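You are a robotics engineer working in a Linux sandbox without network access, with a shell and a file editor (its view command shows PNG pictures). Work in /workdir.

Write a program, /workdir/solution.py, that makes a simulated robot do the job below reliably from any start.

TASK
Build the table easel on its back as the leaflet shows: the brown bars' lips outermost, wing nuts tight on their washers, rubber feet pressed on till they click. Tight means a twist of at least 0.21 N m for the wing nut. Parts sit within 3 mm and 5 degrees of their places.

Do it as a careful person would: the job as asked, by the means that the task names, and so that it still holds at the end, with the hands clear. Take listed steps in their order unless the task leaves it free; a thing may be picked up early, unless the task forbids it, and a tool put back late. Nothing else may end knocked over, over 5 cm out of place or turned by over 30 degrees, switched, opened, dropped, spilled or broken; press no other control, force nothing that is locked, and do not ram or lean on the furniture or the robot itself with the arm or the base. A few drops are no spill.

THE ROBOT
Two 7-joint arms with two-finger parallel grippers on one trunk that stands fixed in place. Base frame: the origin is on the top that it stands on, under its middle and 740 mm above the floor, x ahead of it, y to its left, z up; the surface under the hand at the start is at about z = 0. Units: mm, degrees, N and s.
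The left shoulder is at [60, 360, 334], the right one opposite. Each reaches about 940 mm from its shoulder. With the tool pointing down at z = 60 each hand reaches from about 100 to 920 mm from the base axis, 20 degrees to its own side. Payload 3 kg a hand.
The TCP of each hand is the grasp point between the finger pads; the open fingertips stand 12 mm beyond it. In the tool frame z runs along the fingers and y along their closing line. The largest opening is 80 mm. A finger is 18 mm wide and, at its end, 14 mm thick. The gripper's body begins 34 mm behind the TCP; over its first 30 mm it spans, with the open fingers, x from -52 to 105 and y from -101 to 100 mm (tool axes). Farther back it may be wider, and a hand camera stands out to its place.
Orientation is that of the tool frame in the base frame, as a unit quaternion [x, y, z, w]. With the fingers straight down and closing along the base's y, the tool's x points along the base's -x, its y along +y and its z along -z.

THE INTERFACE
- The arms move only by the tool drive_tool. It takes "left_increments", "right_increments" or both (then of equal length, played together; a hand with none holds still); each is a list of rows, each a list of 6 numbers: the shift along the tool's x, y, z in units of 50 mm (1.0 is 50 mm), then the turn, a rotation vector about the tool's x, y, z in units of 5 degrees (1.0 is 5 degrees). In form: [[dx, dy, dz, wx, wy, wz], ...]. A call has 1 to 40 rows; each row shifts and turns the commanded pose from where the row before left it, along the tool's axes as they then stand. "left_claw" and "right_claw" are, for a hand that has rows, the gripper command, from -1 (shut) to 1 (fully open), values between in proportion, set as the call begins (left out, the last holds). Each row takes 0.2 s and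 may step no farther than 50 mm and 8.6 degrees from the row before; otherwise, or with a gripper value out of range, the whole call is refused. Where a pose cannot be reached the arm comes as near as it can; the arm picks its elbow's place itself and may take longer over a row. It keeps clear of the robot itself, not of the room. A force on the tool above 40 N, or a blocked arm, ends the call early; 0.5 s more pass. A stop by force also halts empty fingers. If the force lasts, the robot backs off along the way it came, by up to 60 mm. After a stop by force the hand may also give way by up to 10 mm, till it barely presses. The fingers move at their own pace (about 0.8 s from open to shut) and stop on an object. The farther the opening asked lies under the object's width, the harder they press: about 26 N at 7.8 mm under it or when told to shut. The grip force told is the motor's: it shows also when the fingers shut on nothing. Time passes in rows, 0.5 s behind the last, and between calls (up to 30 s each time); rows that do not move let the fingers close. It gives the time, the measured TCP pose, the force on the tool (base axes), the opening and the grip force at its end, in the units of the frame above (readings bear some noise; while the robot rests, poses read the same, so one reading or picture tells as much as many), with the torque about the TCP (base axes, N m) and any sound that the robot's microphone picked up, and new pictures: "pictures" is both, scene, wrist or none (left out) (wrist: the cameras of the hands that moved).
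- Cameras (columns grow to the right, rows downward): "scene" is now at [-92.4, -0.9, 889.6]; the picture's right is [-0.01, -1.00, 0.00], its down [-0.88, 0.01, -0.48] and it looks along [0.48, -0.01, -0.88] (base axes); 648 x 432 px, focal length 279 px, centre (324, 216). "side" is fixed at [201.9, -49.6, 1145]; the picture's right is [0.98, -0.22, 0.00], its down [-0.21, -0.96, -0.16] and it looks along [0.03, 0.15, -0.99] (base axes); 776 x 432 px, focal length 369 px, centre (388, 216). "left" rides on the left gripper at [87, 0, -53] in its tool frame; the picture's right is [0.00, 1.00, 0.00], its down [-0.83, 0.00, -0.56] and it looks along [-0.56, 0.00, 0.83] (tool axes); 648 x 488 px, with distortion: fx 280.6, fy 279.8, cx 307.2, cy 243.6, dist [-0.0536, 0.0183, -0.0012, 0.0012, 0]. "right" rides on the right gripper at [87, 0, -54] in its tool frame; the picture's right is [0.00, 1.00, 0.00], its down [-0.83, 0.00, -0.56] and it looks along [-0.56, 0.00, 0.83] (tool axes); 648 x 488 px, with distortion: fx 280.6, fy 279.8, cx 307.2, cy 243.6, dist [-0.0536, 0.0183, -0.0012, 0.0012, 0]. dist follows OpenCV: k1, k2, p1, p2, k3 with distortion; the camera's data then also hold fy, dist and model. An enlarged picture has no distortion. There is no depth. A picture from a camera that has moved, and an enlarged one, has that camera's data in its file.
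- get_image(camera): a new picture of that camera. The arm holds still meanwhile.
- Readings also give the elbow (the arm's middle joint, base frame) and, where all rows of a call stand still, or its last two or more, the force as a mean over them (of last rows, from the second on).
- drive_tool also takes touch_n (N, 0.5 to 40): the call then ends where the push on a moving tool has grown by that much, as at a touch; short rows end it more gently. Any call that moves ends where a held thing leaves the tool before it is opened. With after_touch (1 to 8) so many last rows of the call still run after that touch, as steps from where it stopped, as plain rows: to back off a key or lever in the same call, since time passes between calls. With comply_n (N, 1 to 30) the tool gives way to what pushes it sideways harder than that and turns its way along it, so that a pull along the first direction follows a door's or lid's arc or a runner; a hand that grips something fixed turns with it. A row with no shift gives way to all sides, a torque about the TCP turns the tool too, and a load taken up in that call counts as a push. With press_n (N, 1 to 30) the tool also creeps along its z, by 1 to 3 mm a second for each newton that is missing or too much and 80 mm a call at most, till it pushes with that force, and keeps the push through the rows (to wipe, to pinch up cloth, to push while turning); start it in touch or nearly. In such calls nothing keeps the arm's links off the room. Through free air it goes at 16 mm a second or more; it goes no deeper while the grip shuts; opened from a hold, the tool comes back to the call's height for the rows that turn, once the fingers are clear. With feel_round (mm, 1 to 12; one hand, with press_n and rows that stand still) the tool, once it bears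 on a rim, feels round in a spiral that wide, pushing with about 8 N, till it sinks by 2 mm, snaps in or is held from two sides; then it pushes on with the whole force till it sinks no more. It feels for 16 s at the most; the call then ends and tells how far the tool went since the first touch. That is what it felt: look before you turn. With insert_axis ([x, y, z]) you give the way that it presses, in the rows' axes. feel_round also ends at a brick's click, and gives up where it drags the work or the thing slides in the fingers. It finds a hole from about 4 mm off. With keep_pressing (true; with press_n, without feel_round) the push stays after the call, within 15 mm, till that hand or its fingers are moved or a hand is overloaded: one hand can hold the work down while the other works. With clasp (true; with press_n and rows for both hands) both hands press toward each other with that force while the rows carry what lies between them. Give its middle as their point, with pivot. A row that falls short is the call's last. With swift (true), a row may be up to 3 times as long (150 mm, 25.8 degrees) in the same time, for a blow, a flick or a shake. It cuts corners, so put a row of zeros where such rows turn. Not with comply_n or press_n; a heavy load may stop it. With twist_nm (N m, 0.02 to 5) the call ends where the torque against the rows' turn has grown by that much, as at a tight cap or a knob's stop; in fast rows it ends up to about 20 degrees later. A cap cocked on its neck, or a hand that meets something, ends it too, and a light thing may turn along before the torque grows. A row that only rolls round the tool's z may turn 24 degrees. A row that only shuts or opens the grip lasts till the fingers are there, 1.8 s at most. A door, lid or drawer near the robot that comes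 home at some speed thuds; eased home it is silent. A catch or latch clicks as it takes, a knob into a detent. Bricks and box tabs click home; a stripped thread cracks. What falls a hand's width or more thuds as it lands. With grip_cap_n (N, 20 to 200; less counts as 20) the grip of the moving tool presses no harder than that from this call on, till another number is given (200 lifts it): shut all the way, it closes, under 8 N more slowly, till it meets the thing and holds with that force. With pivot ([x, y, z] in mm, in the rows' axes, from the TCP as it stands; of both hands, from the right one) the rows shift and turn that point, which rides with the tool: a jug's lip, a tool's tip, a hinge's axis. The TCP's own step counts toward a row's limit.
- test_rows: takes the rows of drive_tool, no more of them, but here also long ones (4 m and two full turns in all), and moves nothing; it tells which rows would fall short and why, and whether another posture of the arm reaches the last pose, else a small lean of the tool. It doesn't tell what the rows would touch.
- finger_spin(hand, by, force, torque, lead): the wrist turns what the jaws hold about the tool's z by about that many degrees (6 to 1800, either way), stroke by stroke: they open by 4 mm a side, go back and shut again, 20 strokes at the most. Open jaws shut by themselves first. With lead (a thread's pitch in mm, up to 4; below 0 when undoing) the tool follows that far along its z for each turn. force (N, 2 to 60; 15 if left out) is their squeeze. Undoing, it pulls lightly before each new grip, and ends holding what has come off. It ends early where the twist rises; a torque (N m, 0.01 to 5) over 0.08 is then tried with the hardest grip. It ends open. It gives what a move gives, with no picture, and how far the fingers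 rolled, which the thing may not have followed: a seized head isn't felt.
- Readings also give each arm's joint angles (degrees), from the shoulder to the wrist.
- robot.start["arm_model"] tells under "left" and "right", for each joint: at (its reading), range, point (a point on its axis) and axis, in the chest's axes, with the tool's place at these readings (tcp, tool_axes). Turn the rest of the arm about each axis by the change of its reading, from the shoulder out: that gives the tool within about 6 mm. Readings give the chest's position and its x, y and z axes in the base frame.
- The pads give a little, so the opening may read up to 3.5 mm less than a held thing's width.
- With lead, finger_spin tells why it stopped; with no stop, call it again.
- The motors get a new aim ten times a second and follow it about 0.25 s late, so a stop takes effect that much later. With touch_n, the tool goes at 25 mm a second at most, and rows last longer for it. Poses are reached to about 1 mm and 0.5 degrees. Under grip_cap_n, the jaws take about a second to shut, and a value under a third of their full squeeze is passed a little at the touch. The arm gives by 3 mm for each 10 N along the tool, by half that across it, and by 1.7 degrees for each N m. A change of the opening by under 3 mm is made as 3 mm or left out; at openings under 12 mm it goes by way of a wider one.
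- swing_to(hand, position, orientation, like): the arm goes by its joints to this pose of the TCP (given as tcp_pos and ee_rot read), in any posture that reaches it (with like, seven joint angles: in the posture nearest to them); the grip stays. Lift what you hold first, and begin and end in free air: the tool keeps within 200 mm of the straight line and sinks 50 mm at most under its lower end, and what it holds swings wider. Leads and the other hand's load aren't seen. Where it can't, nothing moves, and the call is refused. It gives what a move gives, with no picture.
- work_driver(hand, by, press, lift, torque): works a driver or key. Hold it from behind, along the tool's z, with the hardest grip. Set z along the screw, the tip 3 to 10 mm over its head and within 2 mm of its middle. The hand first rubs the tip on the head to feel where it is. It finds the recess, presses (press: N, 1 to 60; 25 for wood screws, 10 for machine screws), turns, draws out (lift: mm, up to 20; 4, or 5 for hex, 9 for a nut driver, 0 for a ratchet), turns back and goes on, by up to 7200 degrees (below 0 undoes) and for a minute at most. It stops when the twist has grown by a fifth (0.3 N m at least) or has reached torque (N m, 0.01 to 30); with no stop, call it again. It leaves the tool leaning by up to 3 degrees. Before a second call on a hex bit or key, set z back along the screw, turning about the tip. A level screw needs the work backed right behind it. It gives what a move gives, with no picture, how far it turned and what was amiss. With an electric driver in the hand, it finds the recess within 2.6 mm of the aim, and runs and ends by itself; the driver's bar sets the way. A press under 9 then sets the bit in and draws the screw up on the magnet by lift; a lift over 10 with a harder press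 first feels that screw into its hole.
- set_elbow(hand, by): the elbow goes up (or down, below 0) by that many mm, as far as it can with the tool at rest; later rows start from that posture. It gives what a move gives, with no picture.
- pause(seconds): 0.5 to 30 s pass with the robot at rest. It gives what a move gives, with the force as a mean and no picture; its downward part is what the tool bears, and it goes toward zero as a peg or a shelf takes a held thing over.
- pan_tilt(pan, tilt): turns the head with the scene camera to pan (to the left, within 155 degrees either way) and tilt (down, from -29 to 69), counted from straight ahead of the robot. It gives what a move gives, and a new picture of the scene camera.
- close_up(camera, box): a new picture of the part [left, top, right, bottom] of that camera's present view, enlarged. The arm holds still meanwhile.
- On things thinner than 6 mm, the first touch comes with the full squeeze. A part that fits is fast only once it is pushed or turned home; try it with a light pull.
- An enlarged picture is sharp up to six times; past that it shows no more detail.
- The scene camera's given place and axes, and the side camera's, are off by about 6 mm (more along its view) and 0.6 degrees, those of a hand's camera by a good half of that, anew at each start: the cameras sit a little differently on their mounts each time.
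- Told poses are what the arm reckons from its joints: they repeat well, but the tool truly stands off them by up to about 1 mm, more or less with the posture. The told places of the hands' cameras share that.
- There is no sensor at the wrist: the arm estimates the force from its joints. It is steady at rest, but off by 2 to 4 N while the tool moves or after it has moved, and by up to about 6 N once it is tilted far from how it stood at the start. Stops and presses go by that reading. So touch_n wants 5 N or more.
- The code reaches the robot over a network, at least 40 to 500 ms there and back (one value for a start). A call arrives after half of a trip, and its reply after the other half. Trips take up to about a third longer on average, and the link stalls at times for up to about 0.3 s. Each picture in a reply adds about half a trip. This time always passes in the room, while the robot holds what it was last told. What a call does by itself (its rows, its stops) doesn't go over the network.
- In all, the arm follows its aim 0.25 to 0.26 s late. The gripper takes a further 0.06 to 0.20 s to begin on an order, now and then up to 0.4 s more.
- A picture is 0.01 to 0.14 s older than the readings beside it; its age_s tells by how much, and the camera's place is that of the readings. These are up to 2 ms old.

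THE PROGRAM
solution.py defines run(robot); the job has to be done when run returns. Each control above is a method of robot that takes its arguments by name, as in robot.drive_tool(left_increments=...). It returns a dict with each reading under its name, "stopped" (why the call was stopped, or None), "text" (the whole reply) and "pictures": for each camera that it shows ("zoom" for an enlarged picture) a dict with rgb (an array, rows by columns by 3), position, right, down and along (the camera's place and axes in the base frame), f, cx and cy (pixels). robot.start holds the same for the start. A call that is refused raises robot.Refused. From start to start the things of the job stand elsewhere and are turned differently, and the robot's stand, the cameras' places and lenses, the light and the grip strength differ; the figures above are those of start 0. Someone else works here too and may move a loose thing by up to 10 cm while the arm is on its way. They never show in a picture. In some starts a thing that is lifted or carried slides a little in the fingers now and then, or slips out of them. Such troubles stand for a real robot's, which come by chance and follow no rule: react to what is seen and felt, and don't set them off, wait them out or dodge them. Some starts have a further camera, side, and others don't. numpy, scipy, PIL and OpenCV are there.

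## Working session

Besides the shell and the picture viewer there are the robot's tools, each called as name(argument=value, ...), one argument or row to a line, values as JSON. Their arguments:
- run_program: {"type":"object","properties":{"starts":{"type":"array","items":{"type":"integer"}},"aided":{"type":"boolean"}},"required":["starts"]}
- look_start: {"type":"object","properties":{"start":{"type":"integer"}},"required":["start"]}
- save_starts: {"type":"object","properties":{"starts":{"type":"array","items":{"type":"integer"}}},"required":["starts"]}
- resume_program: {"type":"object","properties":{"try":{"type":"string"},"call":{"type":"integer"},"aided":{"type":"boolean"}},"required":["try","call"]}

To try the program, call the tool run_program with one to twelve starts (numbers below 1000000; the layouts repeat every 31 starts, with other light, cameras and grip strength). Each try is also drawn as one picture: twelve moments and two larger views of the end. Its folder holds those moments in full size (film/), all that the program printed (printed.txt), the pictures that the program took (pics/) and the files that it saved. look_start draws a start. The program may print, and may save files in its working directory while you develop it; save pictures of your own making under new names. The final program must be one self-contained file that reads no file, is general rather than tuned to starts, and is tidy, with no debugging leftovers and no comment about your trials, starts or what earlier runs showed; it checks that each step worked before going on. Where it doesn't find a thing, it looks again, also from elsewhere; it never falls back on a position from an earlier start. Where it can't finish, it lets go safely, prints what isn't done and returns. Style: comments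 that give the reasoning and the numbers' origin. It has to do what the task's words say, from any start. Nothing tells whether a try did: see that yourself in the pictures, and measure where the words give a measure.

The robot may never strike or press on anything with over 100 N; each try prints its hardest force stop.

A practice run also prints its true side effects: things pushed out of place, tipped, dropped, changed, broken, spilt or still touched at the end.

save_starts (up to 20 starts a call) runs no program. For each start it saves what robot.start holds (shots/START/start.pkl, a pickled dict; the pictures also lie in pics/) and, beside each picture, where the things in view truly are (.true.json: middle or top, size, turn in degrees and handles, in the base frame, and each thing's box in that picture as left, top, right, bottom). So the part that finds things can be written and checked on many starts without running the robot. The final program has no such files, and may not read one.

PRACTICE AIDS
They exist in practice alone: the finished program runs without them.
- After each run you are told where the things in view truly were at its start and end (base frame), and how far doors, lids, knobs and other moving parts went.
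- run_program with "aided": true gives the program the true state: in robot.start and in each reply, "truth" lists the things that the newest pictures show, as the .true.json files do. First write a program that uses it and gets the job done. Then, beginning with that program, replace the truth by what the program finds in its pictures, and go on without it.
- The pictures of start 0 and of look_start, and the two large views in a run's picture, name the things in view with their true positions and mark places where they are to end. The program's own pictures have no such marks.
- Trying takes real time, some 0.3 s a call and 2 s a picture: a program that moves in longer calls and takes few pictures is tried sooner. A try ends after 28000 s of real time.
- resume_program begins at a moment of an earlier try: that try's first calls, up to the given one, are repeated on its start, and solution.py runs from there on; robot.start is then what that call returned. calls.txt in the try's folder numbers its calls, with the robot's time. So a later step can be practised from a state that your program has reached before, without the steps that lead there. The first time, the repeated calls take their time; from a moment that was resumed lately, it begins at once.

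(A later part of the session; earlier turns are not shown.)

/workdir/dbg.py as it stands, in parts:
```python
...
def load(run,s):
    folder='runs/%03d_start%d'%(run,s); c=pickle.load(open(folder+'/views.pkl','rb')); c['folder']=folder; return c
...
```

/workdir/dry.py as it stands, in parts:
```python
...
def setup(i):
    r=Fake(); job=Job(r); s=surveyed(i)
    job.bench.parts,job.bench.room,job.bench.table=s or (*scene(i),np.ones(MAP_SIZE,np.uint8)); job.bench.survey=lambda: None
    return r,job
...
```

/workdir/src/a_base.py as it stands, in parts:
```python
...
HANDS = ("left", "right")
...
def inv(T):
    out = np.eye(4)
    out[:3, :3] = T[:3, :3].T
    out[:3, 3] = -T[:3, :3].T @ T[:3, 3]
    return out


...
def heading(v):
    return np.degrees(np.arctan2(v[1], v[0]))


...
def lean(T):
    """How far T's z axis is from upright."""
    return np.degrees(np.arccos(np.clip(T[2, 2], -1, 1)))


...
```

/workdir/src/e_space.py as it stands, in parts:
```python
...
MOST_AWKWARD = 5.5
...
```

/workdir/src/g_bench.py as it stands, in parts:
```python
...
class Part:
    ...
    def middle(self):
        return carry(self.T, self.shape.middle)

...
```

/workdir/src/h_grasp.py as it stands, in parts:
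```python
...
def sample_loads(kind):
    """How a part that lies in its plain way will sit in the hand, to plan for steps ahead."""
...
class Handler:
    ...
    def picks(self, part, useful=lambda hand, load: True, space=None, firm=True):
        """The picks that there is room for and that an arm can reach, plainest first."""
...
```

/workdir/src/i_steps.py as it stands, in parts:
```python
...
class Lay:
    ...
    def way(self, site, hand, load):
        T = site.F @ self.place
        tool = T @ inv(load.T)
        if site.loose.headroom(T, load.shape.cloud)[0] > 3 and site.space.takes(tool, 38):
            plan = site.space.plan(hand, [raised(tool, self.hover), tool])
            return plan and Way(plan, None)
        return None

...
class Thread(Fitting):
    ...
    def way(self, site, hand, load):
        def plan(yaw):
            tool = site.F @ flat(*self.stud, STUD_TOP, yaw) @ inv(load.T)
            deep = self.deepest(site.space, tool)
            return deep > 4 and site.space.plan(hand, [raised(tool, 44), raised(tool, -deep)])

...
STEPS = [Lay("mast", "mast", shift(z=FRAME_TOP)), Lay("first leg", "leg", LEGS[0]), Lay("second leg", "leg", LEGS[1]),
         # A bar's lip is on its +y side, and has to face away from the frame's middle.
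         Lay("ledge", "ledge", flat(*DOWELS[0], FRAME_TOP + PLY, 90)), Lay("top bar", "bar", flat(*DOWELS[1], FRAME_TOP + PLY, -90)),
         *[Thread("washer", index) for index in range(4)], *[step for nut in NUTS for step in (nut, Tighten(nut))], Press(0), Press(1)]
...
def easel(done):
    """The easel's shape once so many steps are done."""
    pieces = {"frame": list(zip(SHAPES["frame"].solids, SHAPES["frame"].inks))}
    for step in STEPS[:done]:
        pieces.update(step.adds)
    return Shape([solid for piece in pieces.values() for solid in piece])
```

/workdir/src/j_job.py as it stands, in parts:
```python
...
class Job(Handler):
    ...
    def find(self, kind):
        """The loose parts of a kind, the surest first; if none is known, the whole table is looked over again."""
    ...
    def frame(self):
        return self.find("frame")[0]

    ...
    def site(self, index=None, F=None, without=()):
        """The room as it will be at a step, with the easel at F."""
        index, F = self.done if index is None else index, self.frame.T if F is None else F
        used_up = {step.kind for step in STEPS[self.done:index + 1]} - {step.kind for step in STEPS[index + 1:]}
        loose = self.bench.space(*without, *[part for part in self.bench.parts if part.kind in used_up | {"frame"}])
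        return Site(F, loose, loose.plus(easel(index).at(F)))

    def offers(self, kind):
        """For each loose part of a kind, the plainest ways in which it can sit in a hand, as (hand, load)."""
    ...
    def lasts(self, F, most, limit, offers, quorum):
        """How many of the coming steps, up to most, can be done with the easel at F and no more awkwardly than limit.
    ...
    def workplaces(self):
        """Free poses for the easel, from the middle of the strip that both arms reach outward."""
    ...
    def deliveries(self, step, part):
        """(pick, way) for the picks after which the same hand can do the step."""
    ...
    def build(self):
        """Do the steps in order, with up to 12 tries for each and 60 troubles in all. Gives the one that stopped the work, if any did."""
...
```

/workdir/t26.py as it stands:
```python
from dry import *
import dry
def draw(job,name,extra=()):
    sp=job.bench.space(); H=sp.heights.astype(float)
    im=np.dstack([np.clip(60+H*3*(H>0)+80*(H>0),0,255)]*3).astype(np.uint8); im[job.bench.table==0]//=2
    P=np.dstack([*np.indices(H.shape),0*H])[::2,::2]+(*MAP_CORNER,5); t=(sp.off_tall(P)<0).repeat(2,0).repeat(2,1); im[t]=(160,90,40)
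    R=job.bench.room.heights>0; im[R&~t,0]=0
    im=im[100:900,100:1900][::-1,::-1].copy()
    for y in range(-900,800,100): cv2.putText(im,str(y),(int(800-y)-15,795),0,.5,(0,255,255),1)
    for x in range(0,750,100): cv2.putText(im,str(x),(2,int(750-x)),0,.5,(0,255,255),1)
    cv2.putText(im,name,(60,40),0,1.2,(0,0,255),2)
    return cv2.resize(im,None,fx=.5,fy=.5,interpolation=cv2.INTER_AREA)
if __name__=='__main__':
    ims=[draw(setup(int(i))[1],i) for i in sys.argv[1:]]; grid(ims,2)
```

```bash
cd /workdir; cat src/i_steps.py
```

```text
# ---------------------------------------------------------------- the leaflet's steps

# The easel's pose, the room without the easel, and the room with it.
Site = namedtuple("Site", "F loose space")
Way = namedtuple("Way", "plan holder")      # the working hand's plan, and that of the hand that holds the easel
LEGS = [flat(*(a + b) / 2, FRAME_TOP, heading(b - a)) for a, b in zip(STUDS[:2], STUDS[2:])]
NUT_SEAT = BAR_TOP + WASHER_THICK
NUT_START = STUD_TOP - 4.4                  # a nut sinks this far before the thread begins


def plainest(plans):
    """The first plan in a plain posture, or else the least awkward one."""
    best = None
    for plan in filter(None, plans):
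        best = min(best or plan, plan, key=lambda plan: plan.cost)
        if best.cost < 1:
            break
    return best


def holders(site, plan, spots):
    """Plans by which the other hand grips the easel at one of these spots while plan is carried out."""
    for tilt, spot_pose, yaw in itertools.product(TILTS, spots, (0, 180)):
        tool = site.F @ spot_pose @ pinch((0, 0), -1, yaw, tilt)
        holder = site.space.takes(tool, 34) and site.space.plan(OTHER[plan.hand], [raised(tool, 56), tool], beside=plan.path[-1])
        # The arms' true postures stray from the planned ones, so room between them counts for much.
        apart = arms_apart(plan.hand, plan.path, holder.path[-1]) if holder else 0
        if apart > 54:
            yield holder._replace(cost=holder.cost + max(0, 90 - apart) / 25, mate=plan.path)


def with_holder(site, plan, spots):
    """The Way in which the other hand holds the easel for a plan; or None."""
    holder = plainest(holders(site, plan, spots))
    return holder and Way(plan._replace(mate=holder.path[-1:]), holder)


def assorted(plans):
    """Up to four of the plans, plainest first and no two in like postures."""
    kept = []
    for plan in sorted(plans, key=lambda plan: plan.cost):
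        if all(abs(plan.path[0] - other.path[0]).max() > 25 for other in kept):
            kept.append(plan)
    return kept[:4]


class Lay:
    """Lay a stick or a bar over its two pins."""
    stage = "wood"
    SLIDES = [(x, 0, z, 0, pitch, 0) for pitch in (0, 3, -3, 7, -7, 12, -12) for x in (0, 6, -6) for z in (0, 3)]

    def __init__(self, name, kind, place):
        self.name, self.kind, self.place = name, kind, place
        self.drop = (DOWEL_TOP if kind == "mast" else STUD_TOP) - place[2, 3]
        self.hover = STUD_TOP + 22 - place[2, 3]
        self.adds = {name: list(zip(SHAPES[kind].at(place), SHAPES[kind].inks))}

    def suits(self, load):
        return True

    def way(self, site, hand, load):
        T = site.F @ self.place
        tool = T @ inv(load.T)
        if site.loose.headroom(T, load.shape.cloud)[0] > 3 and site.space.takes(tool, 38):
            plan = site.space.plan(hand, [raised(tool, self.hover), tool])
            return plan and Way(plan, None)
        return None

    def inspect(self, arm):
        """Look at the stick in the fingers and take down how it sits; gives the view."""
        view = arm.look(carry(arm.pose, (30, 0, 0)), 300)
        held, support = arm.measure_load(view, (10, 3, 1, 1, 1.5, 2), (3, 1.5, 0.8, 0.5), self.SLIDES)
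        if support < 0.4:
            raise Trouble(f"the {self.name} has slid too far in the fingers")
        arm.load.T = held
        view.hide(arm.load)
        return view

    def lower(self, arm, tool, radius):
        """Lower the stick to tool, circling by radius where it meets its pins. Tells whether it went over both.

        An end that lands on a pin's tip turns the stick in the fingers with hardly any force, so the camera has to tell.
        """
        def over_seat():
            self.inspect(arm)
            return carry(arm.pose @ arm.load.T, arm.load.shape.holes)[:, 2].max() - PLY - self.place[2, 3]

        arm.go(raised(tool, self.hover - 8))
        arm.centre(raised(tool, self.drop + 2))
        top = arm.aim
        coil = [shift(*carry(turn("z", angle), (radius, 0, -1.5 - angle / 200))) @ top for angle in range(0, 901, 60) if radius]
        arm.go(*coil, raised(top, -7.5), step=2.5, touch_n=6)
        note("begun", arm.pose[2, 3] - tool[2, 3] - self.drop, radius)  #DBG
        if over_seat() > self.drop - 2.7:
            return False
        arm.sink(raised(top, -self.drop - 5.5), 6, 3)
        note("left to go", arm.pose[2, 3] - tool[2, 3])  #DBG
        return arm.pose[2, 3] < tool[2, 3] + 3 and over_seat() < 4.5

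    def carry_out(self, job, way):
        arm, frame = job.arms[way.plan.hand], job.frame
        arm.travel(job.bench.space(), way.plan)
        # A hole clears its pin by 0.55 mm and the pin's chamfer adds 1 mm; circling widens that.
        for radius in (0, 1.4, 2.4, 1.8):
            job.bench.locate(arm, frame, self.inspect(arm))
            tool = frame.T @ self.place @ inv(arm.load.T)
            if not job.site().space.takes(raised(tool, 2), 34):
                raise Trouble(f"the {self.name} has slid too far in the fingers")
            if self.lower(arm, tool, radius):
                break
            arm.aim = arm.pose
            arm.go(at_least(arm.aim, tool[2, 3] + self.hover), step=8)
        else:
            raise Trouble(f"the {self.name} would not go over its pins")
        load, arm.aim = arm.load, arm.pose
        arm.let_go()
        arm.go(raised(arm.aim, self.hover), step=15)
        with suppress(Stuck):       # from higher up all of the stick is in view
            arm.rise(85 - self.hover)
        if self.sight(arm, frame.T) is None:
            job.bench.parts.append(load.at(frame.T @ self.place))
            raise Trouble(f"the {self.name} did not stay in its place", frame.middle)

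    def sight(self, arm, F):
        """The stick's pose, if it is seen in its place on the easel at F."""
        shape, place = SHAPES[self.kind], F @ self.place
        view = arm.look(carry(place, shape.middle), shape.radius + 15)
        T, support = fit(view, shape, place, np.array([1.5, 1.5, 1, 0.5, 1, 1]), (3, 1.5, 0.8), place[:3, :3])
        off = norm(carry(T, shape.corners) - carry(place, shape.corners)).max()
        note("laid", self.name, untwist(inv(place) @ T), "%.1f %.2f" % (off, support))  #DBG
        tag(view, "laid", kind=self.kind, T0=place, T1=T, score=support)  #DBG
        return T if support > 0.4 and off < 5 else None


def sight_stud(arm, F, stud):
    """Where a bare stud's axis meets the table, from a close look; None if it is not seen on the easel at F."""
    T = shift(*carry(F, (*stud, 0)))
    view = arm.look(T[:3, 3] + (0, 0, 45), 14)
    S, support = fit(view, SHAPES["stud"], T, np.array([10, 10, 0, 0, 0, 0.0]), (3, 2, 1, 0.6))
    note("stud", (S - T)[:2, 3], "%.2f" % support)  #DBG
    tag(view, "stud", kind="stud", T0=T, T1=S, score=support)  #DBG
    return S[:3, 3] if support > 0.6 else None


def on_easel(job, arm, sight, *arguments):
    """What sight finds on the easel; a touch may have shifted that, so it is located afresh before a second look."""
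    found = sight(arm, job.frame.T, *arguments)
    if found is None:
        job.bench.locate(arm, job.frame)
        found = sight(arm, job.frame.T, *arguments)
    return found


class Fitting:
    """What the steps with a small part have in common."""
    SLIDES = [(x, 0, z, 0, pitch, 0) for pitch in (0, 15, -15) for x in (0, 2.7, -2.7, 5.4, -5.4) for z in (0, 2.7)]
    GIVE = {"washer": (3, 1, 0.7, 2, 5, 0), "nut": (3, 1, 0.7, 2, 5, 10), "foot": (0.7, 1, 3, 2, 5, 0)}

    def inspect(self, arm):
        """Look at the part in the fingers and take down how it sits.

        Gives how far it has slid, where 1 is the least that can be told (2 mm or 6 degrees); infinity if it is not made out.
        """
        view = arm.look(carry(arm.pose @ arm.load.T, arm.load.shape.middle), arm.load.shape.radius + 8)
        held, support = arm.measure_load(view, self.GIVE[self.kind], (2, 1, 0.6), self.SLIDES)
        change = untwist(inv(arm.load.T) @ held)
        slid = max(norm(change[:3]) / 2, norm(change[3:5]) / 6) if support > 0.45 else np.inf
        if 1 < slid < np.inf:
            arm.load.T = held
        elif slid <= 1 and self.kind == "washer":       # its clean rim tells about twice as well as the pick did
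            arm.load.T = arm.load.T @ shift(*0.7 * change[:2])
        return slid

    def arrive(self, job, arm, way):
        """Carry the part to where the way begins. Gives that way, or a new one if the part has slid."""
        arm.travel(job.bench.space(), way.plan)
        slid = self.inspect(arm)
        if slid > 1:
            # A part that has slid far is better set down and taken afresh, unless that has not helped.
            way = (slid < 2 or job.tries > 2) and self.way(job.site(), arm.hand, arm.load)
            if not way:
                raise Trouble(f"the {self.name} has slid too far in the fingers")
            arm.travel(job.bench.space(), way.plan)
        return way


class Thread(Fitting):
    """Put a washer or a nut on its stud."""

    def __init__(self, kind, index):
        self.name, self.kind, self.stud = f"{kind} {index + 1}", kind, STUDS[index]
        self.stage = "washers" if kind == "washer" else self.name
        self.rest = BAR_TOP if kind == "washer" else NUT_START
        radius, height = (9, WASHER_THICK) if kind == "washer" else (16.5, 18)
        self.place = shift(*self.stud, self.rest)
        self.adds = {self.name: [(lathe([(radius, self.rest), (radius, self.rest + height)], shift(*self.stud), 12), None)]}
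        self.yaw = 0.0          # how the part was put on, against the frame

    def suits(self, load):
        """Whether the part can stand upright with the hand tilted by no more than 60 degrees."""
        return load.T[2, 2] < -0.5

    def deepest(self, space, tool):
        """How far the tool can go down from where the part is level with the stud's tip, and still open its fingers."""
        return min(STUD_TOP - self.rest, *(space.headroom(tool, hand_points(opening))[0] - 1 for opening in (18, 28)))

    def way(self, site, hand, load):
        def plan(yaw):
            tool = site.F @ flat(*self.stud, STUD_TOP, yaw) @ inv(load.T)
            deep = self.deepest(site.space, tool)
            return deep > 4 and site.space.plan(hand, [raised(tool, 44), raised(tool, -deep)])

        # Fingers that close across the bar are farthest from its lip.
        best = self.suits(load) and plainest(plan(yaw) for yaw in (90, 270, 60, 120, 240, 300, 30, 150, 210, 330, 0, 180))
        return best and Way(best, None)

    def put_on(self, job, arm, top):
        """Lower the part over the stud whose tip is at top; tells whether it went on."""
        tool = flat(*top, heading((arm.aim @ arm.load.T)[:, 0])) @ inv(arm.load.T)
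        deep = max(self.deepest(job.site().space, tool), 4)

        def depth():
            return top[2] - (arm.pose @ arm.load.T)[2, 3]

        arm.go(raised(tool, 12))
        arm.centre(raised(tool, 2.5))
        arm.sink(raised(arm.aim, -deep - 5), 7, 1.5)
        note("depth", depth(), deep)  #DBG
        if 1.3 < depth() < 0.6 * deep:      # past the chamfer, and only rubbing
            arm.sink(raised(arm.aim, depth() - deep - 3), 7, 1.5)
            note("depth", depth(), deep)  #DBG
        if depth() < 0.6 * deep:
            arm.aim = arm.pose
            arm.feel_in((0, 0, -1))
            note("felt", (tool - arm.pose)[:3, 3])  #DBG
        arm.aim = arm.pose
        # The tool also gets down if a nut is pushed up between the pads, or a washer tips and passes beside the stud.
        tipped = 1 < self.inspect(arm) < np.inf and self.kind == "washer"
        return depth() > deep / 2 and not tipped

    def carry_out(self, job, way):
        arm = job.arms[way.plan.hand]
        for _ in range(3):
            self.arrive(job, arm, way)
            foot = on_easel(job, arm, sight_stud, self.stud)
            if foot is None and self.sight(arm, job.frame.T) is not None:
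                return job.put_aside(arm)       # one from an earlier try is on the stud after all
            if self.put_on(job, arm, (carry(job.frame.T, (*self.stud, 0)) if foot is None else foot) + (0, 0, STUD_TOP)):
                break
            arm.go(raised(arm.aim, 44), step=8)
            way = self.way(job.site(), arm.hand, arm.load)
            if not way:
                raise Trouble(f"the {self.name} has slid too far in the fingers")
        else:
            raise Trouble(f"the {self.name} would not go over its stud")
        released = arm.pose @ arm.load.T
        self.yaw = heading(released[:, 0]) - heading(job.frame.T[:, 0])
        arm.let_go(9)
        arm.go(raised(arm.aim, 46), step=12)
        # Feeling for the stud drags the easel along, so the part is first sought where it was let go.
        dragged = shift(*released[:2, 3] - carry(job.frame.T, (*self.stud, 0))[:2]) @ job.frame.T
        if self.sight(arm, dragged) is None and on_easel(job, arm, self.sight) is None:
            raise Trouble(f"the {self.name} is not on its stud", released[:3, 3])

    def sight(self, arm, F, level=None):
        """The part's pose, if it is seen on its stud, at about that level, on the easel at F."""
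        place = F @ flat(*self.stud, level or self.rest, self.yaw)
        view = arm.look(place[:3, 3] + (0, 0, 5), 24)
        if self.kind == "washer":
            view.hiders += SHAPES["stud"].at(shift(*place[:2, 3]))
        T, best = None, 0.58        # a part that is there has from 0.66 of its edges in place, a bare stud up to 0.52
        for yaw in range(0, 180, 20 if self.kind == "nut" else 180):
            give = np.array([3, 3, 1.5, 0, 0, 20.0 * (self.kind == "nut")])
            found, support = fit(view, SHAPES[self.kind], place @ turn("z", yaw), give, (3, 2, 1, 0.6))
            if support > best:
                T, best = found, support
            if best > 0.8:
                break
        note("on stud", self.name, untwist(inv(place) @ T) if T is not None else None, "%.2f" % best)  #DBG
        tag(view, "on stud", kind=self.kind, T0=place, T1=T, score=best)  #DBG
        return T


class Tighten:
    """Run a nut down by half turns and tighten it, while the other hand holds the far end of the easel."""
    kind = None
    GRIP = 14           # the TCP over the nut's underside: the pads have the boss, and the wings between them

    def __init__(self, nut):
        self.name, self.stage, self.nut, self.stud = f"tightening {nut.name}", nut.stage, nut, nut.stud
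        self.spots = [shift(150, 0, FRAME_TOP)] if self.stud[0] < 0 else [leg @ shift(-126) for leg in LEGS]
        self.adds = {nut.name: [(lathe([(16.5, NUT_SEAT), (16.5, NUT_SEAT + 18)], shift(*self.stud), 12), None)]}
        self.bottom = NUT_START

    def strokes(self, site, hand, beside=None):
        """Plans for a half turn clockwise and the way back above the wings, from the middle of the wrist's range outward."""
        point = carry(site.F, (*self.stud, NUT_SEAT + self.GRIP))
        middle = heading(point - SHOULDER[hand]) + 180 + ZERO[hand][6]
        for yaw in middle + 90 + np.array([0, 30, -30, 55, -55]):
            poses = [down(point, yaw - turned) for turned in (0, 90, 180)]
            back = [raised(T, 36) for T in poses[::-1]]
            if site.loose.headroom(between(*poses[:2], 9, 15) + between(*poses[1:], 9, 15), hand_points(20)).min() > 0:
                plan = site.space.plan(hand, [back[-1], *poses, *back], 2, beside)
                if plan:
                    yield plan

    def way(self, site, hand, _):
        ways = (with_holder(site, plan, self.spots) for plan in itertools.islice(self.strokes(site, hand), 3))
        return next(filter(None, ways), None)

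    def find_nut(self, job, arm):
        """The nut's pose on its stud: as it is seen, or else as the strokes so far have left it."""
        T = on_easel(job, arm, self.nut.sight, self.bottom)
        if T is None and self.bottom > NUT_SEAT + 3 and sight_stud(arm, job.frame.T, self.stud) is not None:
            self.bottom = NUT_START
            job.advance(-1)
            raise Trouble(f"the {self.nut.name} is off its stud", job.frame.middle)
        return job.frame.T @ flat(*self.stud, self.bottom, self.nut.yaw) if T is None else T

    def regrip(self, arm, start, back):
        """Let go of the nut, roll back by this angle above its wings, and come down at start."""
        above = at_least(arm.aim, start[2, 3] + 26)
        arm.go(*[above @ turn("z", back * share) for share in (0, 0.5, 1)], raised(start, 22), step=14, angle=23, opening=19, wait=3)
        arm.sink(start, 7, 5)
        if arm.pose[2, 3] > start[2, 3] + 3:
            raise Trouble("the fingers came down on a nut's wing")

    def run_down(self, job, arm, first):
        """Turn the nut by strokes that begin at the heading first. Tells whether it came tight."""
        def rolled():
            return wrap(first - heading(arm.aim[:, 0]) - 90) + 90

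        nut, stops = self.find_nut(job, arm), 0
        wings = first - heading(nut[:, 0])
        # From its start the nut has 6 mm to go at a pitch of 1 mm, which makes twelve strokes.
        for _ in range(24):
            if not stops or wings > 160:
                wings = (wings + 20) % 180 - 20     # the wings are alike, so either will do
                self.regrip(arm, down((*nut[:2, 3], self.bottom + self.GRIP), first - wings), wings - rolled())
                pressed = raised(arm.aim, -1.5)     # that presses with 4 N, and follows the thread
            else:
                pressed = arm.aim
            angle = max(180 - wings, 35)
            stopped = arm.go(*[pressed @ turn("z", angle * share) for share in (0, 0.5, 1)],
                             angle=23, opening=0, wait=2, twist_nm=0.5)
            note("stroke", round(wings), round(rolled()), stopped, "opening %.1f torque %.2f z %.1f" % (arm.opening, arm.read("wrist_torque")[2], arm.pose[2, 3]))  #DBG
            self.bottom = max(self.bottom - (rolled() - wings) / 360, NUT_SEAT)
            self.nut.yaw, wings = heading(arm.aim[:, 0]) - heading(job.frame.T[:, 0]), rolled()
            # The told torque strays by 0.2 N m, so 0.5 N m, three times running, is safely over the 0.21 N m asked for.
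            stops = stops + 1 if stopped else 0
            if stops == 3:
                return True
        return False

    def carry_out(self, job, way):
        holder = job.hold(job.frame, way.holder)
        arm = holder.other
        plans = assorted(plan._replace(cost=plan.cost + max(0, 90 - arms_apart(arm.hand, plan.path, holder.q)) / 25)
                         for plan in self.strokes(job.site(), arm.hand, holder.q))
        if not plans:
            raise Stuck("there was no room to turn a nut")
        plan = arm.travel(job.bench.space(), *plans)
        arm.grip(19)
        tight = self.run_down(job, arm, heading(plan.poses[0][:, 0]))
        arm.go(raised(arm.aim, 36), step=15, opening=19, wait=3)
        seated = self.find_nut(job, arm)[2, 3] < NUT_SEAT + 3
        holder.let_go()
        holder.go(raised(holder.aim, 56), step=20)
        if not (tight and seated):
            raise Trouble(f"the {self.nut.name} did not come tight on its washer")


class Press(Fitting):
    """Press a foot on its peg, while the other hand holds that leg."""
    kind = "foot"
    RUN = PEG_ROOT - PEG_TIP + 10       # the push starts 10 mm before the peg

    def __init__(self, index):
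        self.name = self.stage = f"foot {index + 1}"
        self.leg = LEGS[index]
        self.place = self.leg @ shift(PEG_ROOT, 0, PLY / 2) @ turn("y", -90)
        self.adds = {self.name: [(SHAPES["foot"].at(self.place)[0], None)]}
        self.spots = [self.leg @ shift(x) for x in (40, 15, 55)]

    def seated(self, F, load):
        return min((F @ self.place @ turn("z", flip) @ inv(load.T) for flip in (0, 180)), key=lambda tool: tool[2, 2])

    def suits(self, load):
        """Whether the foot can lie level with the hand tilted by no more than 60 degrees."""
        return self.seated(np.eye(4), load)[2, 2] < -0.5

    def way(self, site, hand, load):
        tool, along = self.seated(site.F, load), (site.F @ self.leg)[:3, 0]
        start, end = shift(*-self.RUN * along) @ tool, shift(*10 * along) @ tool
        if self.suits(load) and site.space.takes(tool, 30) and site.space.takes(start, 30):
            plan = site.space.plan(hand, [raised(start, 60), start, end])
            # With its camera lowered the hand sees the peg badly, so the other tilt is the better one.
            plan = plan and plan._replace(cost=plan.cost + 2 * (tool[2, 0] < 0))
            return plan and with_holder(site, plan, self.spots)
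        return None

    def carry_out(self, job, way):
        arm, frame = job.arms[way.plan.hand], job.frame
        way = self.arrive(job, arm, way)
        arm.anchored = True
        holder = job.hold(frame, *assorted([way.holder, *holders(job.site(), way.plan, self.spots)]))
        leg = frame.T @ self.leg
        along = leg[:3, 0]
        start = shift(*-self.RUN * along) @ self.seated(frame.T, arm.load)
        arm.go(raised(start, 25), step=15)
        if arm.sink(start, 7):
            raise Trouble("something was in the fingers' way", start[:3, 3])
        view = arm.look(carry(leg, (PEG_ROOT, 0, 6)), 35)
        T, support = fit(view, SHAPES["leg"], leg, np.array([3, 3, 0, 0, 0, 0.0]), (3, 2, 1, 0.6))
        note("peg", untwist(inv(leg) @ T), "%.2f" % support)  #DBG
        tag(view, "peg", kind="leg", T0=leg, T1=T, score=support)  #DBG
        tool = shift(*(T - leg)[:3, 3] * (support > 0.4)) @ self.seated(frame.T, arm.load)
        arm.centre(shift(*(7 - self.RUN) * along) @ tool, along)
        clicked = self.push(arm, tool, along)
        if clicked:
            arm.let_go()
        arm.go(shift(*-self.RUN * along) @ tool, step=8)
        arm.anchored = False
        holder.let_go()
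        for hand in (holder, arm):
            hand.go(raised(hand.aim, 60), step=20)
        if not clicked:
            raise Trouble(f"the {self.name} did not click")

    def sight(self, arm, F):
        """The foot's pose, if it is seen right home on its peg on the easel at F."""
        place = F @ self.place
        view = arm.look(carry(place, (0, 0, FOOT_LONG / 2)), 30)
        T, support = fit(view, SHAPES["foot"], place, np.array([1, 1, 3, 0, 0, 0.0]), (3, 2, 1, 0.6), place[:3, :3])
        note("on peg", self.name, untwist(inv(place) @ T), "%.2f" % support)  #DBG
        tag(view, "on peg", kind="foot", T0=place, T1=T, score=support)  #DBG
        return T if support > 0.7 and norm((T - place)[:3, 3]) < 2 else None

    @staticmethod
    def push(arm, tool, along):
        """Push the foot over the peg and home; tells whether it clicked."""
        def short():
            return (tool - arm.pose)[:3, 3] @ along

        arm.sink(shift(*14 * along) @ arm.aim, 6, 2)
        note("short", short())  #DBG
        if short() > 8:
            arm.aim = arm.pose
            arm.feel_in(along)
            note("felt", short())  #DBG
            if short() > 8:
                return False
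        # The push grows by about 5 N a step; such fits take 24 N at the most.
        before = arm.read("force")
        for _ in range(16):
            if "heard" in arm.link.reading["text"] or (before - arm.read("force")) @ along > 30:
                break
            arm.go(shift(*2.5 * along) @ arm.aim, step=1.3)
            note("push", round(short(), 1), (before - arm.read("force")) @ along, "heard" in arm.link.reading["text"])  #DBG
        clicked, arm.aim = "heard" in arm.link.reading["text"], arm.pose
        return clicked


NUTS = [Thread("nut", index) for index in range(4)]
STEPS = [Lay("mast", "mast", shift(z=FRAME_TOP)), Lay("first leg", "leg", LEGS[0]), Lay("second leg", "leg", LEGS[1]),
         # A bar's lip is on its +y side, and has to face away from the frame's middle.
         Lay("ledge", "ledge", flat(*DOWELS[0], FRAME_TOP + PLY, 90)), Lay("top bar", "bar", flat(*DOWELS[1], FRAME_TOP + PLY, -90)),
         *[Thread("washer", index) for index in range(4)], *[step for nut in NUTS for step in (nut, Tighten(nut))], Press(0), Press(1)]


@lru_cache(None)
def easel(done):
    """The easel's shape once so many steps are done."""
    pieces = {"frame": list(zip(SHAPES["frame"].solids, SHAPES["frame"].inks))}
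    for step in STEPS[:done]:
        pieces.update(step.adds)
    return Shape([solid for piece in pieces.values() for solid in piece])
```

```bash
cd /workdir; cat dry.py; cat d0.txt d1.txt | grep -v NOYAW | cut -c1-200 | tail -8; cat ex/log.py
```

```text
import dbg,sys,lay,traceback
from dbg import *
EV=[]
def nt(*a,level=1):
    if a[0] in('fetch','move','TROUBLE'): EV.append(a)
dbg.note=nt
class Fake:
    class Refused(Exception): pass
    def __init__(s):
        s.q={h:parked_posture(h) for h in HANDS}; s.o={h:80. for h in HANDS}; s.start=s.reply(); s.start['pictures']={h:None for h in HANDS}; s.n=dict(rows=0,swing=0)
    def reply(s,text=''):
        r=dict(stopped=None,text=text)
        for h in HANDS:
            T=link_frames(h,s.q[h])[0,7]; r.update({h+'_tcp_pos':T[:3,3],h+'_ee_rot':Rotation.from_matrix(T[:3,:3]).as_quat(),h+'_joint angles':(s.q[h]-ZERO[h])*SIGN[h],h+'_opening':s.o[h]})
        return r
    def pause(s,**k): return s.reply()
    def test_rows(s,**k): return dict(text='')
    def drive_tool(s,**k):
        h='left' if 'left_increments' in k else 'right'; T=link_frames(h,s.q[h])[0,7]; P=[]
        for r in k[h+'_increments']: T=T@twist(np.array(r)*(50,50,50,5,5,5)); P.append(T)
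        p=glide(h,s.q[h],P+[T,T]); s.n['rows']+=len(P)
        if h+'_claw' in k: s.o[h]=max((k[h+'_claw']+1)*40,15)
        if ((p[-1]<RANGE[:,0])|(p[-1]>RANGE[:,1])).any():
            EV.append(('TROUBLE','limit %s %s'%(s.q[h].round(),p[-2].round()))); q=s.q[h]
            for B in P:
                Q=solve_arm(h,B)
                if not len(Q) or abs(Q-q).max(1).min()>40: s.q[h]=q; return s.reply('out of reach')
                q=Q[abs(Q-q).max(1).argmin()]
            p=[q]
        s.q[h]=p[-1]; return s.reply()
    def swing_to(s,hand,like,**k): s.q[hand]=np.array(like)*SIGN[hand]+ZERO[hand]; s.n['swing']+=1; return s.reply()
Bench.locate=lambda *a: None
Bench.measure=lambda *a: None
Arm.look=lambda *a: None
Arm.measure_load=lambda s,*a: (s.load.T,1.0)
Bench.search=lambda *a: None
def close_on(self,arm,tool,*a): arm.go(tool); arm.grip(0)
Handler.close_on=close_on
def simple(self,job,way):
    arm=job.arms[way.plan.hand]
    if isinstance(self,Tighten):
        h=job.hold(job.frame,way.holder); plan=next(iter(self.strokes(job.site(),arm.hand,h.q)),None)
        if not plan: raise Trouble('no room to turn')
        arm.travel(job.bench.space(),plan); arm.go(*plan.poses[1:]); h.let_go(); h.rise(56); EV.append(('fetch','T',arm.hand,0,'%.1f %.1f'%(plan.cost,way.holder.cost))); return
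    arm.travel(job.bench.space(),way.plan)
    if way.holder: arm.anchored=True; h=job.hold(job.frame,*assorted([way.holder,*holders(job.site(),way.plan,self.spots)]))
    arm.go(*way.plan.poses[1:]); arm.let_go(); arm.rise(55)
    if way.holder: h.let_go(); h.rise(56)
for c in (Lay,Thread,Tighten,Press): c.carry_out=simple
def surveyed(i):
    for f in sorted(glob.glob('runs/*/views.pkl'),reverse=True):
        if int(f.split('start')[1].split('/')[0])%31==i and int(f[5:8])>=28:
            e=pickle.load(open(f,'rb'))['extra']
            if e:
                H=e['heights']; old=int(f[5:8])<34
                if old: H=H*(1-footprint(ROBOT_FEET,12)); e['tall'][0]=e['tall'][0]+(0,0,0,15)
                P=[Part(k,SHAPES[k],T,sc) for k,T,sc in e['parts']]
                if int(f[5:8])<35:
                    H[(GRID[...,0]>560)&(GRID[...,1]<200)]=0
                    for p in P:
                        if p.kind in('nut','foot') and p.floor<1 and any((abs(carry(inv(b.T),p.middle)[:2])<(100,70)).all() for b in P if b.kind=='board'): p.T=raised(p.T,9)
                        if p.kind=='washer' and p.floor>5: p.T[2,3]=17
                return P,Space(H.repeat(4,0).repeat(4,1),e['tall']).plus(ROBOT_FEET),e['table'].repeat(4,0).repeat(4,1)
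def setup(i):
    r=Fake(); job=Job(r); s=surveyed(i)
    job.bench.parts,job.bench.room,job.bench.table=s or (*scene(i),np.ones(MAP_SIZE,np.uint8)); job.bench.survey=lambda: None
    return r,job
def scene(i):
    tr=lay.truth(i); parts=[]; tall=[np.array([(-1,0,0,710.)])]
    for t in tr:
        k=t['name'].split()[-1]; c=np.array(t['centre']); yaw=t['yaw']
        if k=='leaflet': tall.append(ConvexHull(carry(flat(*c[:2],0,yaw+90 if np.cos(np.radians(yaw+90))>0 else yaw-90)@shift(-96.5),TENT)).equations)
        if k not in KIND: continue
        r=np.eye(4)
        if k=='nut' and t['tilt']>30: r=RESTS[k][1 if t['tilt']>80 else 2]
        if k=='foot' and t['tilt']>30: r=RESTS[k][1]
        if k=='leg': yaw-=0
        z={'washer':17,'board':0}.get(k,9 if k in('nut','foot') and c[2]>15 else 0)
        parts.append(Part(k,SHAPES[k],flat(*c[:2],z,yaw+180*(k=='ledge'))@SHAPES[k].resting(r)))
    W=[p for p in parts if p.kind=='washer']; parts=[p for p in parts if p.kind!='board']
    if len(W)<4: W=[Part('washer',SHAPES['washer'],flat(242,y,17,90)) for y in(-92,-144,-196,-248)]; parts=[p for p in parts if p.kind!='washer']+W; EV.append(('madeup',))
    m=np.mean([w.T[:3,3] for w in W],0); parts.append(Part('board',SHAPES['board'],flat(*m[:2],0,heading(W[0].T[:,0])+180)@shift(0,48)))
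    for k,n in(('nut',4),('foot',2)):
        for j in range(n-sum(p.kind==k for p in parts)): parts.append(Part(k,SHAPES[k],flat(420+40*j,m[1]-200-50*(k=='nut'),0))); EV.append(('madeup',))
    if len(tall)==1: tall.append(ConvexHull(carry(flat(485,max([m[1]+250]+[p.middle[1]+270 for p in parts if p.middle[0]>440 and p.kind in('nut','bar','foot','ledge') and p.middle[1]<m[1]+250])),TENT)).equations)
    my=[p for p in parts if p.kind=='mast'][0].middle[1]
    room=Space(None,tall).plus([np.array(block(215,320,my+45,my+200,0,22))]+[lathe([(75,0),(75,60)],shift(45,y)) for y in(360,-360)])
    return parts,room
if __name__=='__main__':
  for i in map(int,sys.argv[1:]):
    EV.clear(); t0=time.time(); r,job=setup(i)
    try: tr=job.build(); job.stand_back()
    except Exception: tr=' '.join(traceback.format_exc().splitlines()[-3:])
    print(i,'done',job.done,tr,'cpu %.0f'%(time.time()-t0),r.n,' '.join({'fetch':lambda a:a[2][0]+('' if max(map(float,a[4].replace("costs","").split()[-2:]))<4 else "!"),'move':lambda a:'[%s %s %d,%d,%d%s]'%(a[1],a[2][0],*a[3][:2],a[4],' '+a[5] if len(a)>5 and a[5] else ''),'TROUBLE':lambda a:'<%s>'%a[1],'madeup':lambda a:'?'}[a[0]](a) for a in EV),flush=True)
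12 done 19 None cpu 53 {'rows': 1895, 'swing': 57} l r r r [bar r 457,-246,0 makeshift 24/0 slack 0] r l l l l [frame l 300,80,-120] l l [frame r 325,240,90] l r [frame r 275,80,-149] l r [nut l 313,-
14 done 19 None cpu 110 {'rows': 2304, 'swing': 69} [frame r 275,40,-120] l r l [ledge l 298,289,0 makeshift 8/0 slack 6] r r l l l l [frame r 250,120,-120] l l [frame r 275,320,90] r r [frame r 250,1
16 done 19 None cpu 157 {'rows': 2217, 'swing': 57} [frame r 250,160,0] l r l r [bar r 378,-63,0 makeshift 24/-36 slack 0] r [frame l 425,400,-120] l l l l l l l l [frame l 275,80,-90] <limit [ -15.  
17 done 15 no nut is to be seen cpu 52 {'rows': 2161, 'swing': 50} [frame l 275,-320,-120] l l [frame l 300,-240,180] l r [frame l 350,-40,180] r r r r r r l r l r r [frame l 300,-200,180] <no nut is 
18 done 15 no nut is to be seen cpu 92 {'rows': 2007, 'swing': 122} [frame l 300,-320,-90] l [frame l 450,0,180] r l r r r r r r r l [frame l 325,-40,180] r l r l [frame l 300,-200,-120] [frame l 300,
19 done 19 None cpu 82 {'rows': 1952, 'swing': 47} [frame r 300,80,-120] l r l r r l l l l [frame l 325,80,-90] l l [frame l 250,80,29] r r [frame r 300,120,-90] [nut r 467,-198,45 makeshift 67/-36 sl
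22 done 19 None cpu 54 {'rows': 2062, 'swing': 50} r r r r [bar r 455,-349,0 makeshift 24/0 slack 0] r l l l! r [frame r 325,40,90] l r l r [frame l 300,0,-120] r r r r [frame l 200,-80,-120] r <the l
23 done 17 no foot could be reached cpu 383 {'rows': 1831, 'swing': 67} l r [frame r 250,80,0] l r r [frame r 325,0,-59] l l l l [frame r 300,80,-90] l l r r [frame l 275,40,-90] r r [nut l 402,-57,45

import pickle,time,traceback
np.set_printoptions(precision=2,suppress=True,linewidth=200)
LOG=open('log.txt','w'); VIEWS=[]; STATE=dict(n=0,t=0,truth=[],level=1)
def note(*a,level=1):
    if level<=STATE['level']: print('%d %.0f'%(STATE['n'],STATE['t']),*a,file=LOG,flush=True)
def tag(view,name,**k):
    VIEWS.append(dict(name=name,n=view.n,tool=view.tool,T=view.T,opening=view.opening,mat=view.mat,f=view.f,centre=view.centre,hiders=list(view.hiders),known=view.known,screens=view.screens,blob=view.blob,**k))
_init=View.__init__
def _new(self,*a): _init(self,*a); self.n=STATE['n']
View.__init__=_new
class Spy:
    def __init__(s,r): s.r=r; s.start=r.start; s.Refused=r.Refused; s.f=open('spy.txt','w'); STATE['truth']+=r.start.get('truth',[])
    def __getattr__(s,name):
        def f(**k):
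            short={a:('%dx'%len(b) if 'increments' in a else np.round(b,2).tolist() if isinstance(b,(list,float)) else b) for a,b in k.items()}
            try: r=getattr(s.r,name)(**k)
            except s.r.Refused as e:
                STATE['n']+=1; print(STATE['n'],name,short,'REFUSED',e,file=s.f,flush=True); raise
            STATE['n']+=1; STATE['t']=r.get('t',STATE['t']); STATE['truth']+=r.get('truth',[])
            h=[h for h in HANDS if any(h in str(x) for x in list(k)+[k.get('hand'),k.get('camera')])]
            extra=[l for l in r['text'].split('\n') if not l.startswith(('left_','right_','t:','chest','head pan'))]
            print(STATE['n'],'%.1f'%STATE['t'],name,short,*['| %s p%s F%s M%s o%s q%s'%(x[0],r.get(x+'_tcp_pos'),r.get(x+'_force'),r.get(x+'_wrist_torque'),r.get(x+'_opening'),np.round(r.get(x+'_joint angles',[])).astype(int).tolist()) for x in h],' / '.join(extra)[:400] if name!='close_up' else '',file=s.f,flush=True)
            return r
        return f
_sv=Bench.survey
def _survey(self):
    _sv(self)
    if 'extra' not in STATE: STATE['extra']=dict(parts=[(p.kind,p.T.copy(),p.score) for p in self.parts],heights=self.room.heights[::4,::4].copy(),tall=self.room.tall,table=self.table[::4,::4].copy())
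Bench.survey=_survey
_run=globals().get('run')
def run(robot):
    t=time.process_time()
    try: (globals().get('main') or _run)(Spy(robot))
    except Exception: note(traceback.format_exc())
    note('END cpu %.0f'%(time.process_time()-t))
    pickle.dump(dict(views=VIEWS,truth=STATE['truth'],extra=STATE.get('extra')),open('views.pkl','wb')); print('\n'*3000)
```

```bash
cd /workdir; grep -h '^23\|^16' d0.txt d1.txt | cut -c1-1200; pkill -f dry.py; cat > t40.py <<'E'
from dry import *
import dbg,pickle
i=int(sys.argv[1])
r,job=setup(i)
od=Job.do
class Halt(BaseException): pass
def do(self,step):
    if step.kind=='foot': raise Halt
    return od(self,step)
Job.do=do
try: job.build()
except Halt: pass
Job.do=od
print([(p.kind,p.middle.round(),round(lean(p.T))) for p in job.bench.parts])
pickle.dump([(p.kind,p.T,p.score) for p in job.bench.parts],open('st%d.pkl'%i,'wb'))
step=STEPS[job.done]
for part in job.find('foot'):
    t=time.time()
    P=list(job.picks(part)); M=list(job.picks(part,firm=False))
    print(part.middle,'firm',len(P),'makeshift',len(M),'deliv',len(list(job.deliveries(step,part))),time.time()-t)
    print([(p.plan.hand,round(np.degrees(np.arcsin(p.grasp.tool[2,0]))),round(heading(p.grasp.tool[:,0]))) for p in P][:30])
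print('plain',job.lasts(job.frame.T,1,MOST_AWKWARD,plain_offers,any), 'real',job.lasts(job.frame.T,1,MOST_AWKWARD,job.offers,any))
for h in HANDS:
    for l in sample_loads('foot'):
        w=step.way(job.site(),h,l); print(h,w and (w.plan.cost,w.holder.cost))
E
OMP_NUM_THREADS=1 timeout 500 python t40.py 23 | grep -v NOYAW & OMP_NUM_THREADS=1 timeout 500 python t40.py 16 | grep -v NOYAW; wait
```

```text
16 done 19 None cpu 157 {'rows': 2217, 'swing': 57} [frame r 250,160,0] l r l r [bar r 378,-63,0 makeshift 24/-36 slack 0] r [frame l 425,400,-120] l l l l l l l l [frame l 275,80,-90] <limit [ -15.   25.  -23. -153.   69.  170.  121.] [  26.    2.  -76. -165.    6.  165.  168.]> r r [nut r 392,-110,160 makeshift 30/0 slack 0] [nut r 449,-87,45] l r <no foot could be reached> <no foot could be reached> <no foot could be reached> [frame r 300,80,119] r! [frame r 200,80,119] r
23 done 17 no foot could be reached cpu 383 {'rows': 1831, 'swing': 67} l r [frame r 250,80,0] l r r [frame r 325,0,-59] l l l l [frame r 300,80,-90] l l r r [frame l 275,40,-90] r r [nut l 402,-57,45 makeshift 32/20 slack 0] l r [frame r 300,160,-90] <no foot could be reached> <no foot could be reached> <no foot could be reached> [frame r 250,40,-90] <no foot could be reached> <no foot could be reached> <no foot could be reached> [frame r 275,120,-90] <no foot could be reached> <no foot could be reached> <no foot could be reached> [frame r 250,80,-90] <no foot could be reached> <no foot could be reached> <no foot could be reached>
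[('board', array([ 322., -245.,    8.]), 0), ('foot', array([ 357., -147.,   19.]), 0), ('foot', array([ 489., -413.,   10.]), 0), ('frame', array([275.,  29.,  29.]), 0)]
[ 357.14 -146.7    19.  ] firm 94 makeshift 1127 deliv 0 4.977755308151245
[('right', 0, 0), ('left', 0, 0), ('right', 0, 30), ('left', 0, 30), ('right', 0, 60), ('left', 0, 60), ('right', 0, 90), ('left', 0, 90), ('right', 0, 120), ('left', 0, 120), ('right', 0, 150), ('left', 0, 150), ('right', 0, 180), ('left', 0, 180), ('right', 0, -150), ('left', 0, -150), ('right', 0, -120), ('left', 0, -120), ('right', 0, -90), ('left', 0, -90), ('right', 0, -60), ('left', 0, -60), ('right', 0, -30), ('left', 0, -30), ('right', -20, 0), ('left', -20, 0), ('right', 20, 30), ('left', 20, 30), ('right', 20, 60), ('left', 20, 60)]
[ 489.26 -413.45   10.  ] firm 66 makeshift 574 deliv 0 3.450150489807129
[('right', 0, 0), ('right', 0, 30), ('right', 0, 60), ('right', 0, 90), ('right', 0, 120), ('right', 0, 150), ('right', 0, 180), ('right', 0, -150), ('right', 0, -120), ('right', 0, -90), ('right', 0, -60), ('right', 0, -30), ('right', 20, 0), ('right', -20, 0), ('right', 20, 30), ('right', -20, 30), ('right', 20, 60), ('right', -20, 60), ('right', 20, 90), ('right', -20, 90), ('right', 20, 120), ('right', -20, 120), ('right', 20, 150), ('right', -20, 150), ('right', 20, 180), ('right', 20, -150), ('right', -20, -150), ('right', 20, -120), ('right', -20, -120), ('right', 20, -90)]
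plain 0 real 0
left None
left None
right None
right None
[('foot', array([305., 609.,   9.]), 87), ('board', array([ 288., -220.,    8.]), 0), ('foot', array([ 420., -326.,   10.]), 0), ('foot', array([ 489., -173.,   10.]), 0), ('frame', array([275.,  69.,  29.]), 0)]
[ 420.42 -326.38   10.  ] firm 97 makeshift 970 deliv 0 4.163883924484253
[('right', 0, 0), ('left', 0, 0), ('right', 0, 30), ('left', 0, 30), ('right', 0, 60), ('left', 0, 60), ('right', 0, 90), ('left', 0, 90), ('right', 0, 120), ('left', 0, 120), ('right', 0, 150), ('left', 0, 150), ('right', 0, 180), ('left', 0, 180), ('right', 0, -150), ('left', 0, -150), ('right', 0, -120), ('left', 0, -120), ('right', 0, -90), ('left', 0, -90), ('right', 0, -60), ('left', 0, -60), ('right', 0, -30), ('left', 0, -30), ('right', 20, 0), ('left', 20, 0), ('right', -20, 0), ('right', 20, 30), ('left', 20, 30), ('right', -20, 30)]
[ 489.12 -172.6    10.  ] firm 32 makeshift 951 deliv 0 4.035764932632446
[('right', 0, 90), ('left', 0, 90), ('left', 0, -90), ('right', 20, 90), ('left', 20, 90), ('left', -20, -150), ('right', -20, -120), ('left', -20, -120), ('right', -20, -90), ('left', -20, -90), ('left', 36, 30), ('right', 36, 60), ('left', 36, 60), ('right', 36, 90), ('left', -36, -150), ('right', -36, -120), ('left', -36, -120), ('right', -36, -90), ('right', 54, 0), ('right', 54, 60), ('right', 54, 90), ('right', 54, 120), ('right', 0, 0), ('left', 0, 0), ('right', 0, 180), ('right', 20, 0), ('left', 20, 0), ('right', -20, 180), ('left', -20, 180), ('right', 36, 0)]
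plain 1 real 0
left None
left (np.float64(3.4505847371869613), np.float64(0.17412040361499206))
right None
right None
```

```bash
cd /workdir; cat > t41.py <<'E'
from dry import *
import dbg,pickle
i=int(sys.argv[1])
r,job=setup(i)
job.done=17
job.bench.shapes['frame']=easel(17)
job.bench.parts=[Part(k,job.bench.shapes[k],T,s) for k,T,s in pickle.load(open('st%d.pkl'%i,'rb'))]
step=STEPS[17]
tl=lambda load: round(np.degrees(np.arcsin(inv(load.T)[2,0])))
print([[(h,tl(l)) for h,l in o] for o in job.offers('foot')])
t=time.time()
W=list(itertools.islice(job.workplaces(),400)); print(len(W),time.time()-t)
from collections import Counter
C=Counter()
for F in W:
    site=job.site(17,F)
    for h in HANDS:
        for l in sample_loads('foot'):
            w=step.way(site,h,l)
            if w: C[(h,tl(l),round(heading(F[:,0])),round(max(w.plan.cost,w.holder.cost)))]+=1
print(sorted(C.items()))
print(Counter(round(heading(F[:,0])) for F in W))
E
OMP_NUM_THREADS=1 timeout 500 python t41.py 23 | grep -v NOYAW & OMP_NUM_THREADS=1 timeout 500 python t41.py 16 | grep -v NOYAW; wait; python t26.py 23 16 >/dev/null
```

```text
[[('left', 36), ('right', -36), ('left', -36)], [('right', -36)]]
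319 2.587327480316162
[(('left', 54, -150, 2), 1), (('left', 54, -120, 2), 15), (('left', 54, -90, 2), 2), (('left', 54, -90, 3), 11), (('left', 54, -90, 4), 2), (('left', 54, -90, 5), 3), (('left', 54, -90, 7), 1), (('left', 54, -60, 6), 1), (('left', 54, -60, 7), 2), (('left', 54, 150, 2), 5), (('left', 54, 150, 3), 1), (('right', -36, 120, 4), 1), (('right', 54, 120, 4), 1), (('right', 54, 120, 7), 1), (('right', 54, 150, 3), 3), (('right', 54, 150, 6), 1)]
Counter({-120: 51, 90: 47, -90: 43, -150: 40, 0: 29, -60: 28, 30: 22, 120: 19, -30: 14, 180: 12, 150: 9, 60: 5})
[[('left', 36), ('right', -36)], [('left', 36), ('right', 36), ('left', -36), ('right', -36)]]
260 2.7029953002929688
[(('left', 54, -150, 2), 1), (('left', 54, -120, 2), 19), (('left', 54, -120, 3), 3), (('left', 54, -90, 2), 8), (('left', 54, -90, 3), 14), (('left', 54, -90, 4), 1), (('left', 54, -90, 5), 1), (('left', 54, -60, 6), 2), (('left', 54, -60, 7), 1), (('left', 54, 120, 3), 1), (('left', 54, 120, 4), 2), (('right', 54, -120, 3), 2), (('right', 54, 90, 4), 1), (('right', 54, 120, 4), 3), (('right', 54, 120, 5), 1)]
Counter({-90: 48, -120: 46, 90: 39, 30: 30, 0: 28, -60: 27, 120: 23, -150: 13, -30: 4, 60: 2})
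```

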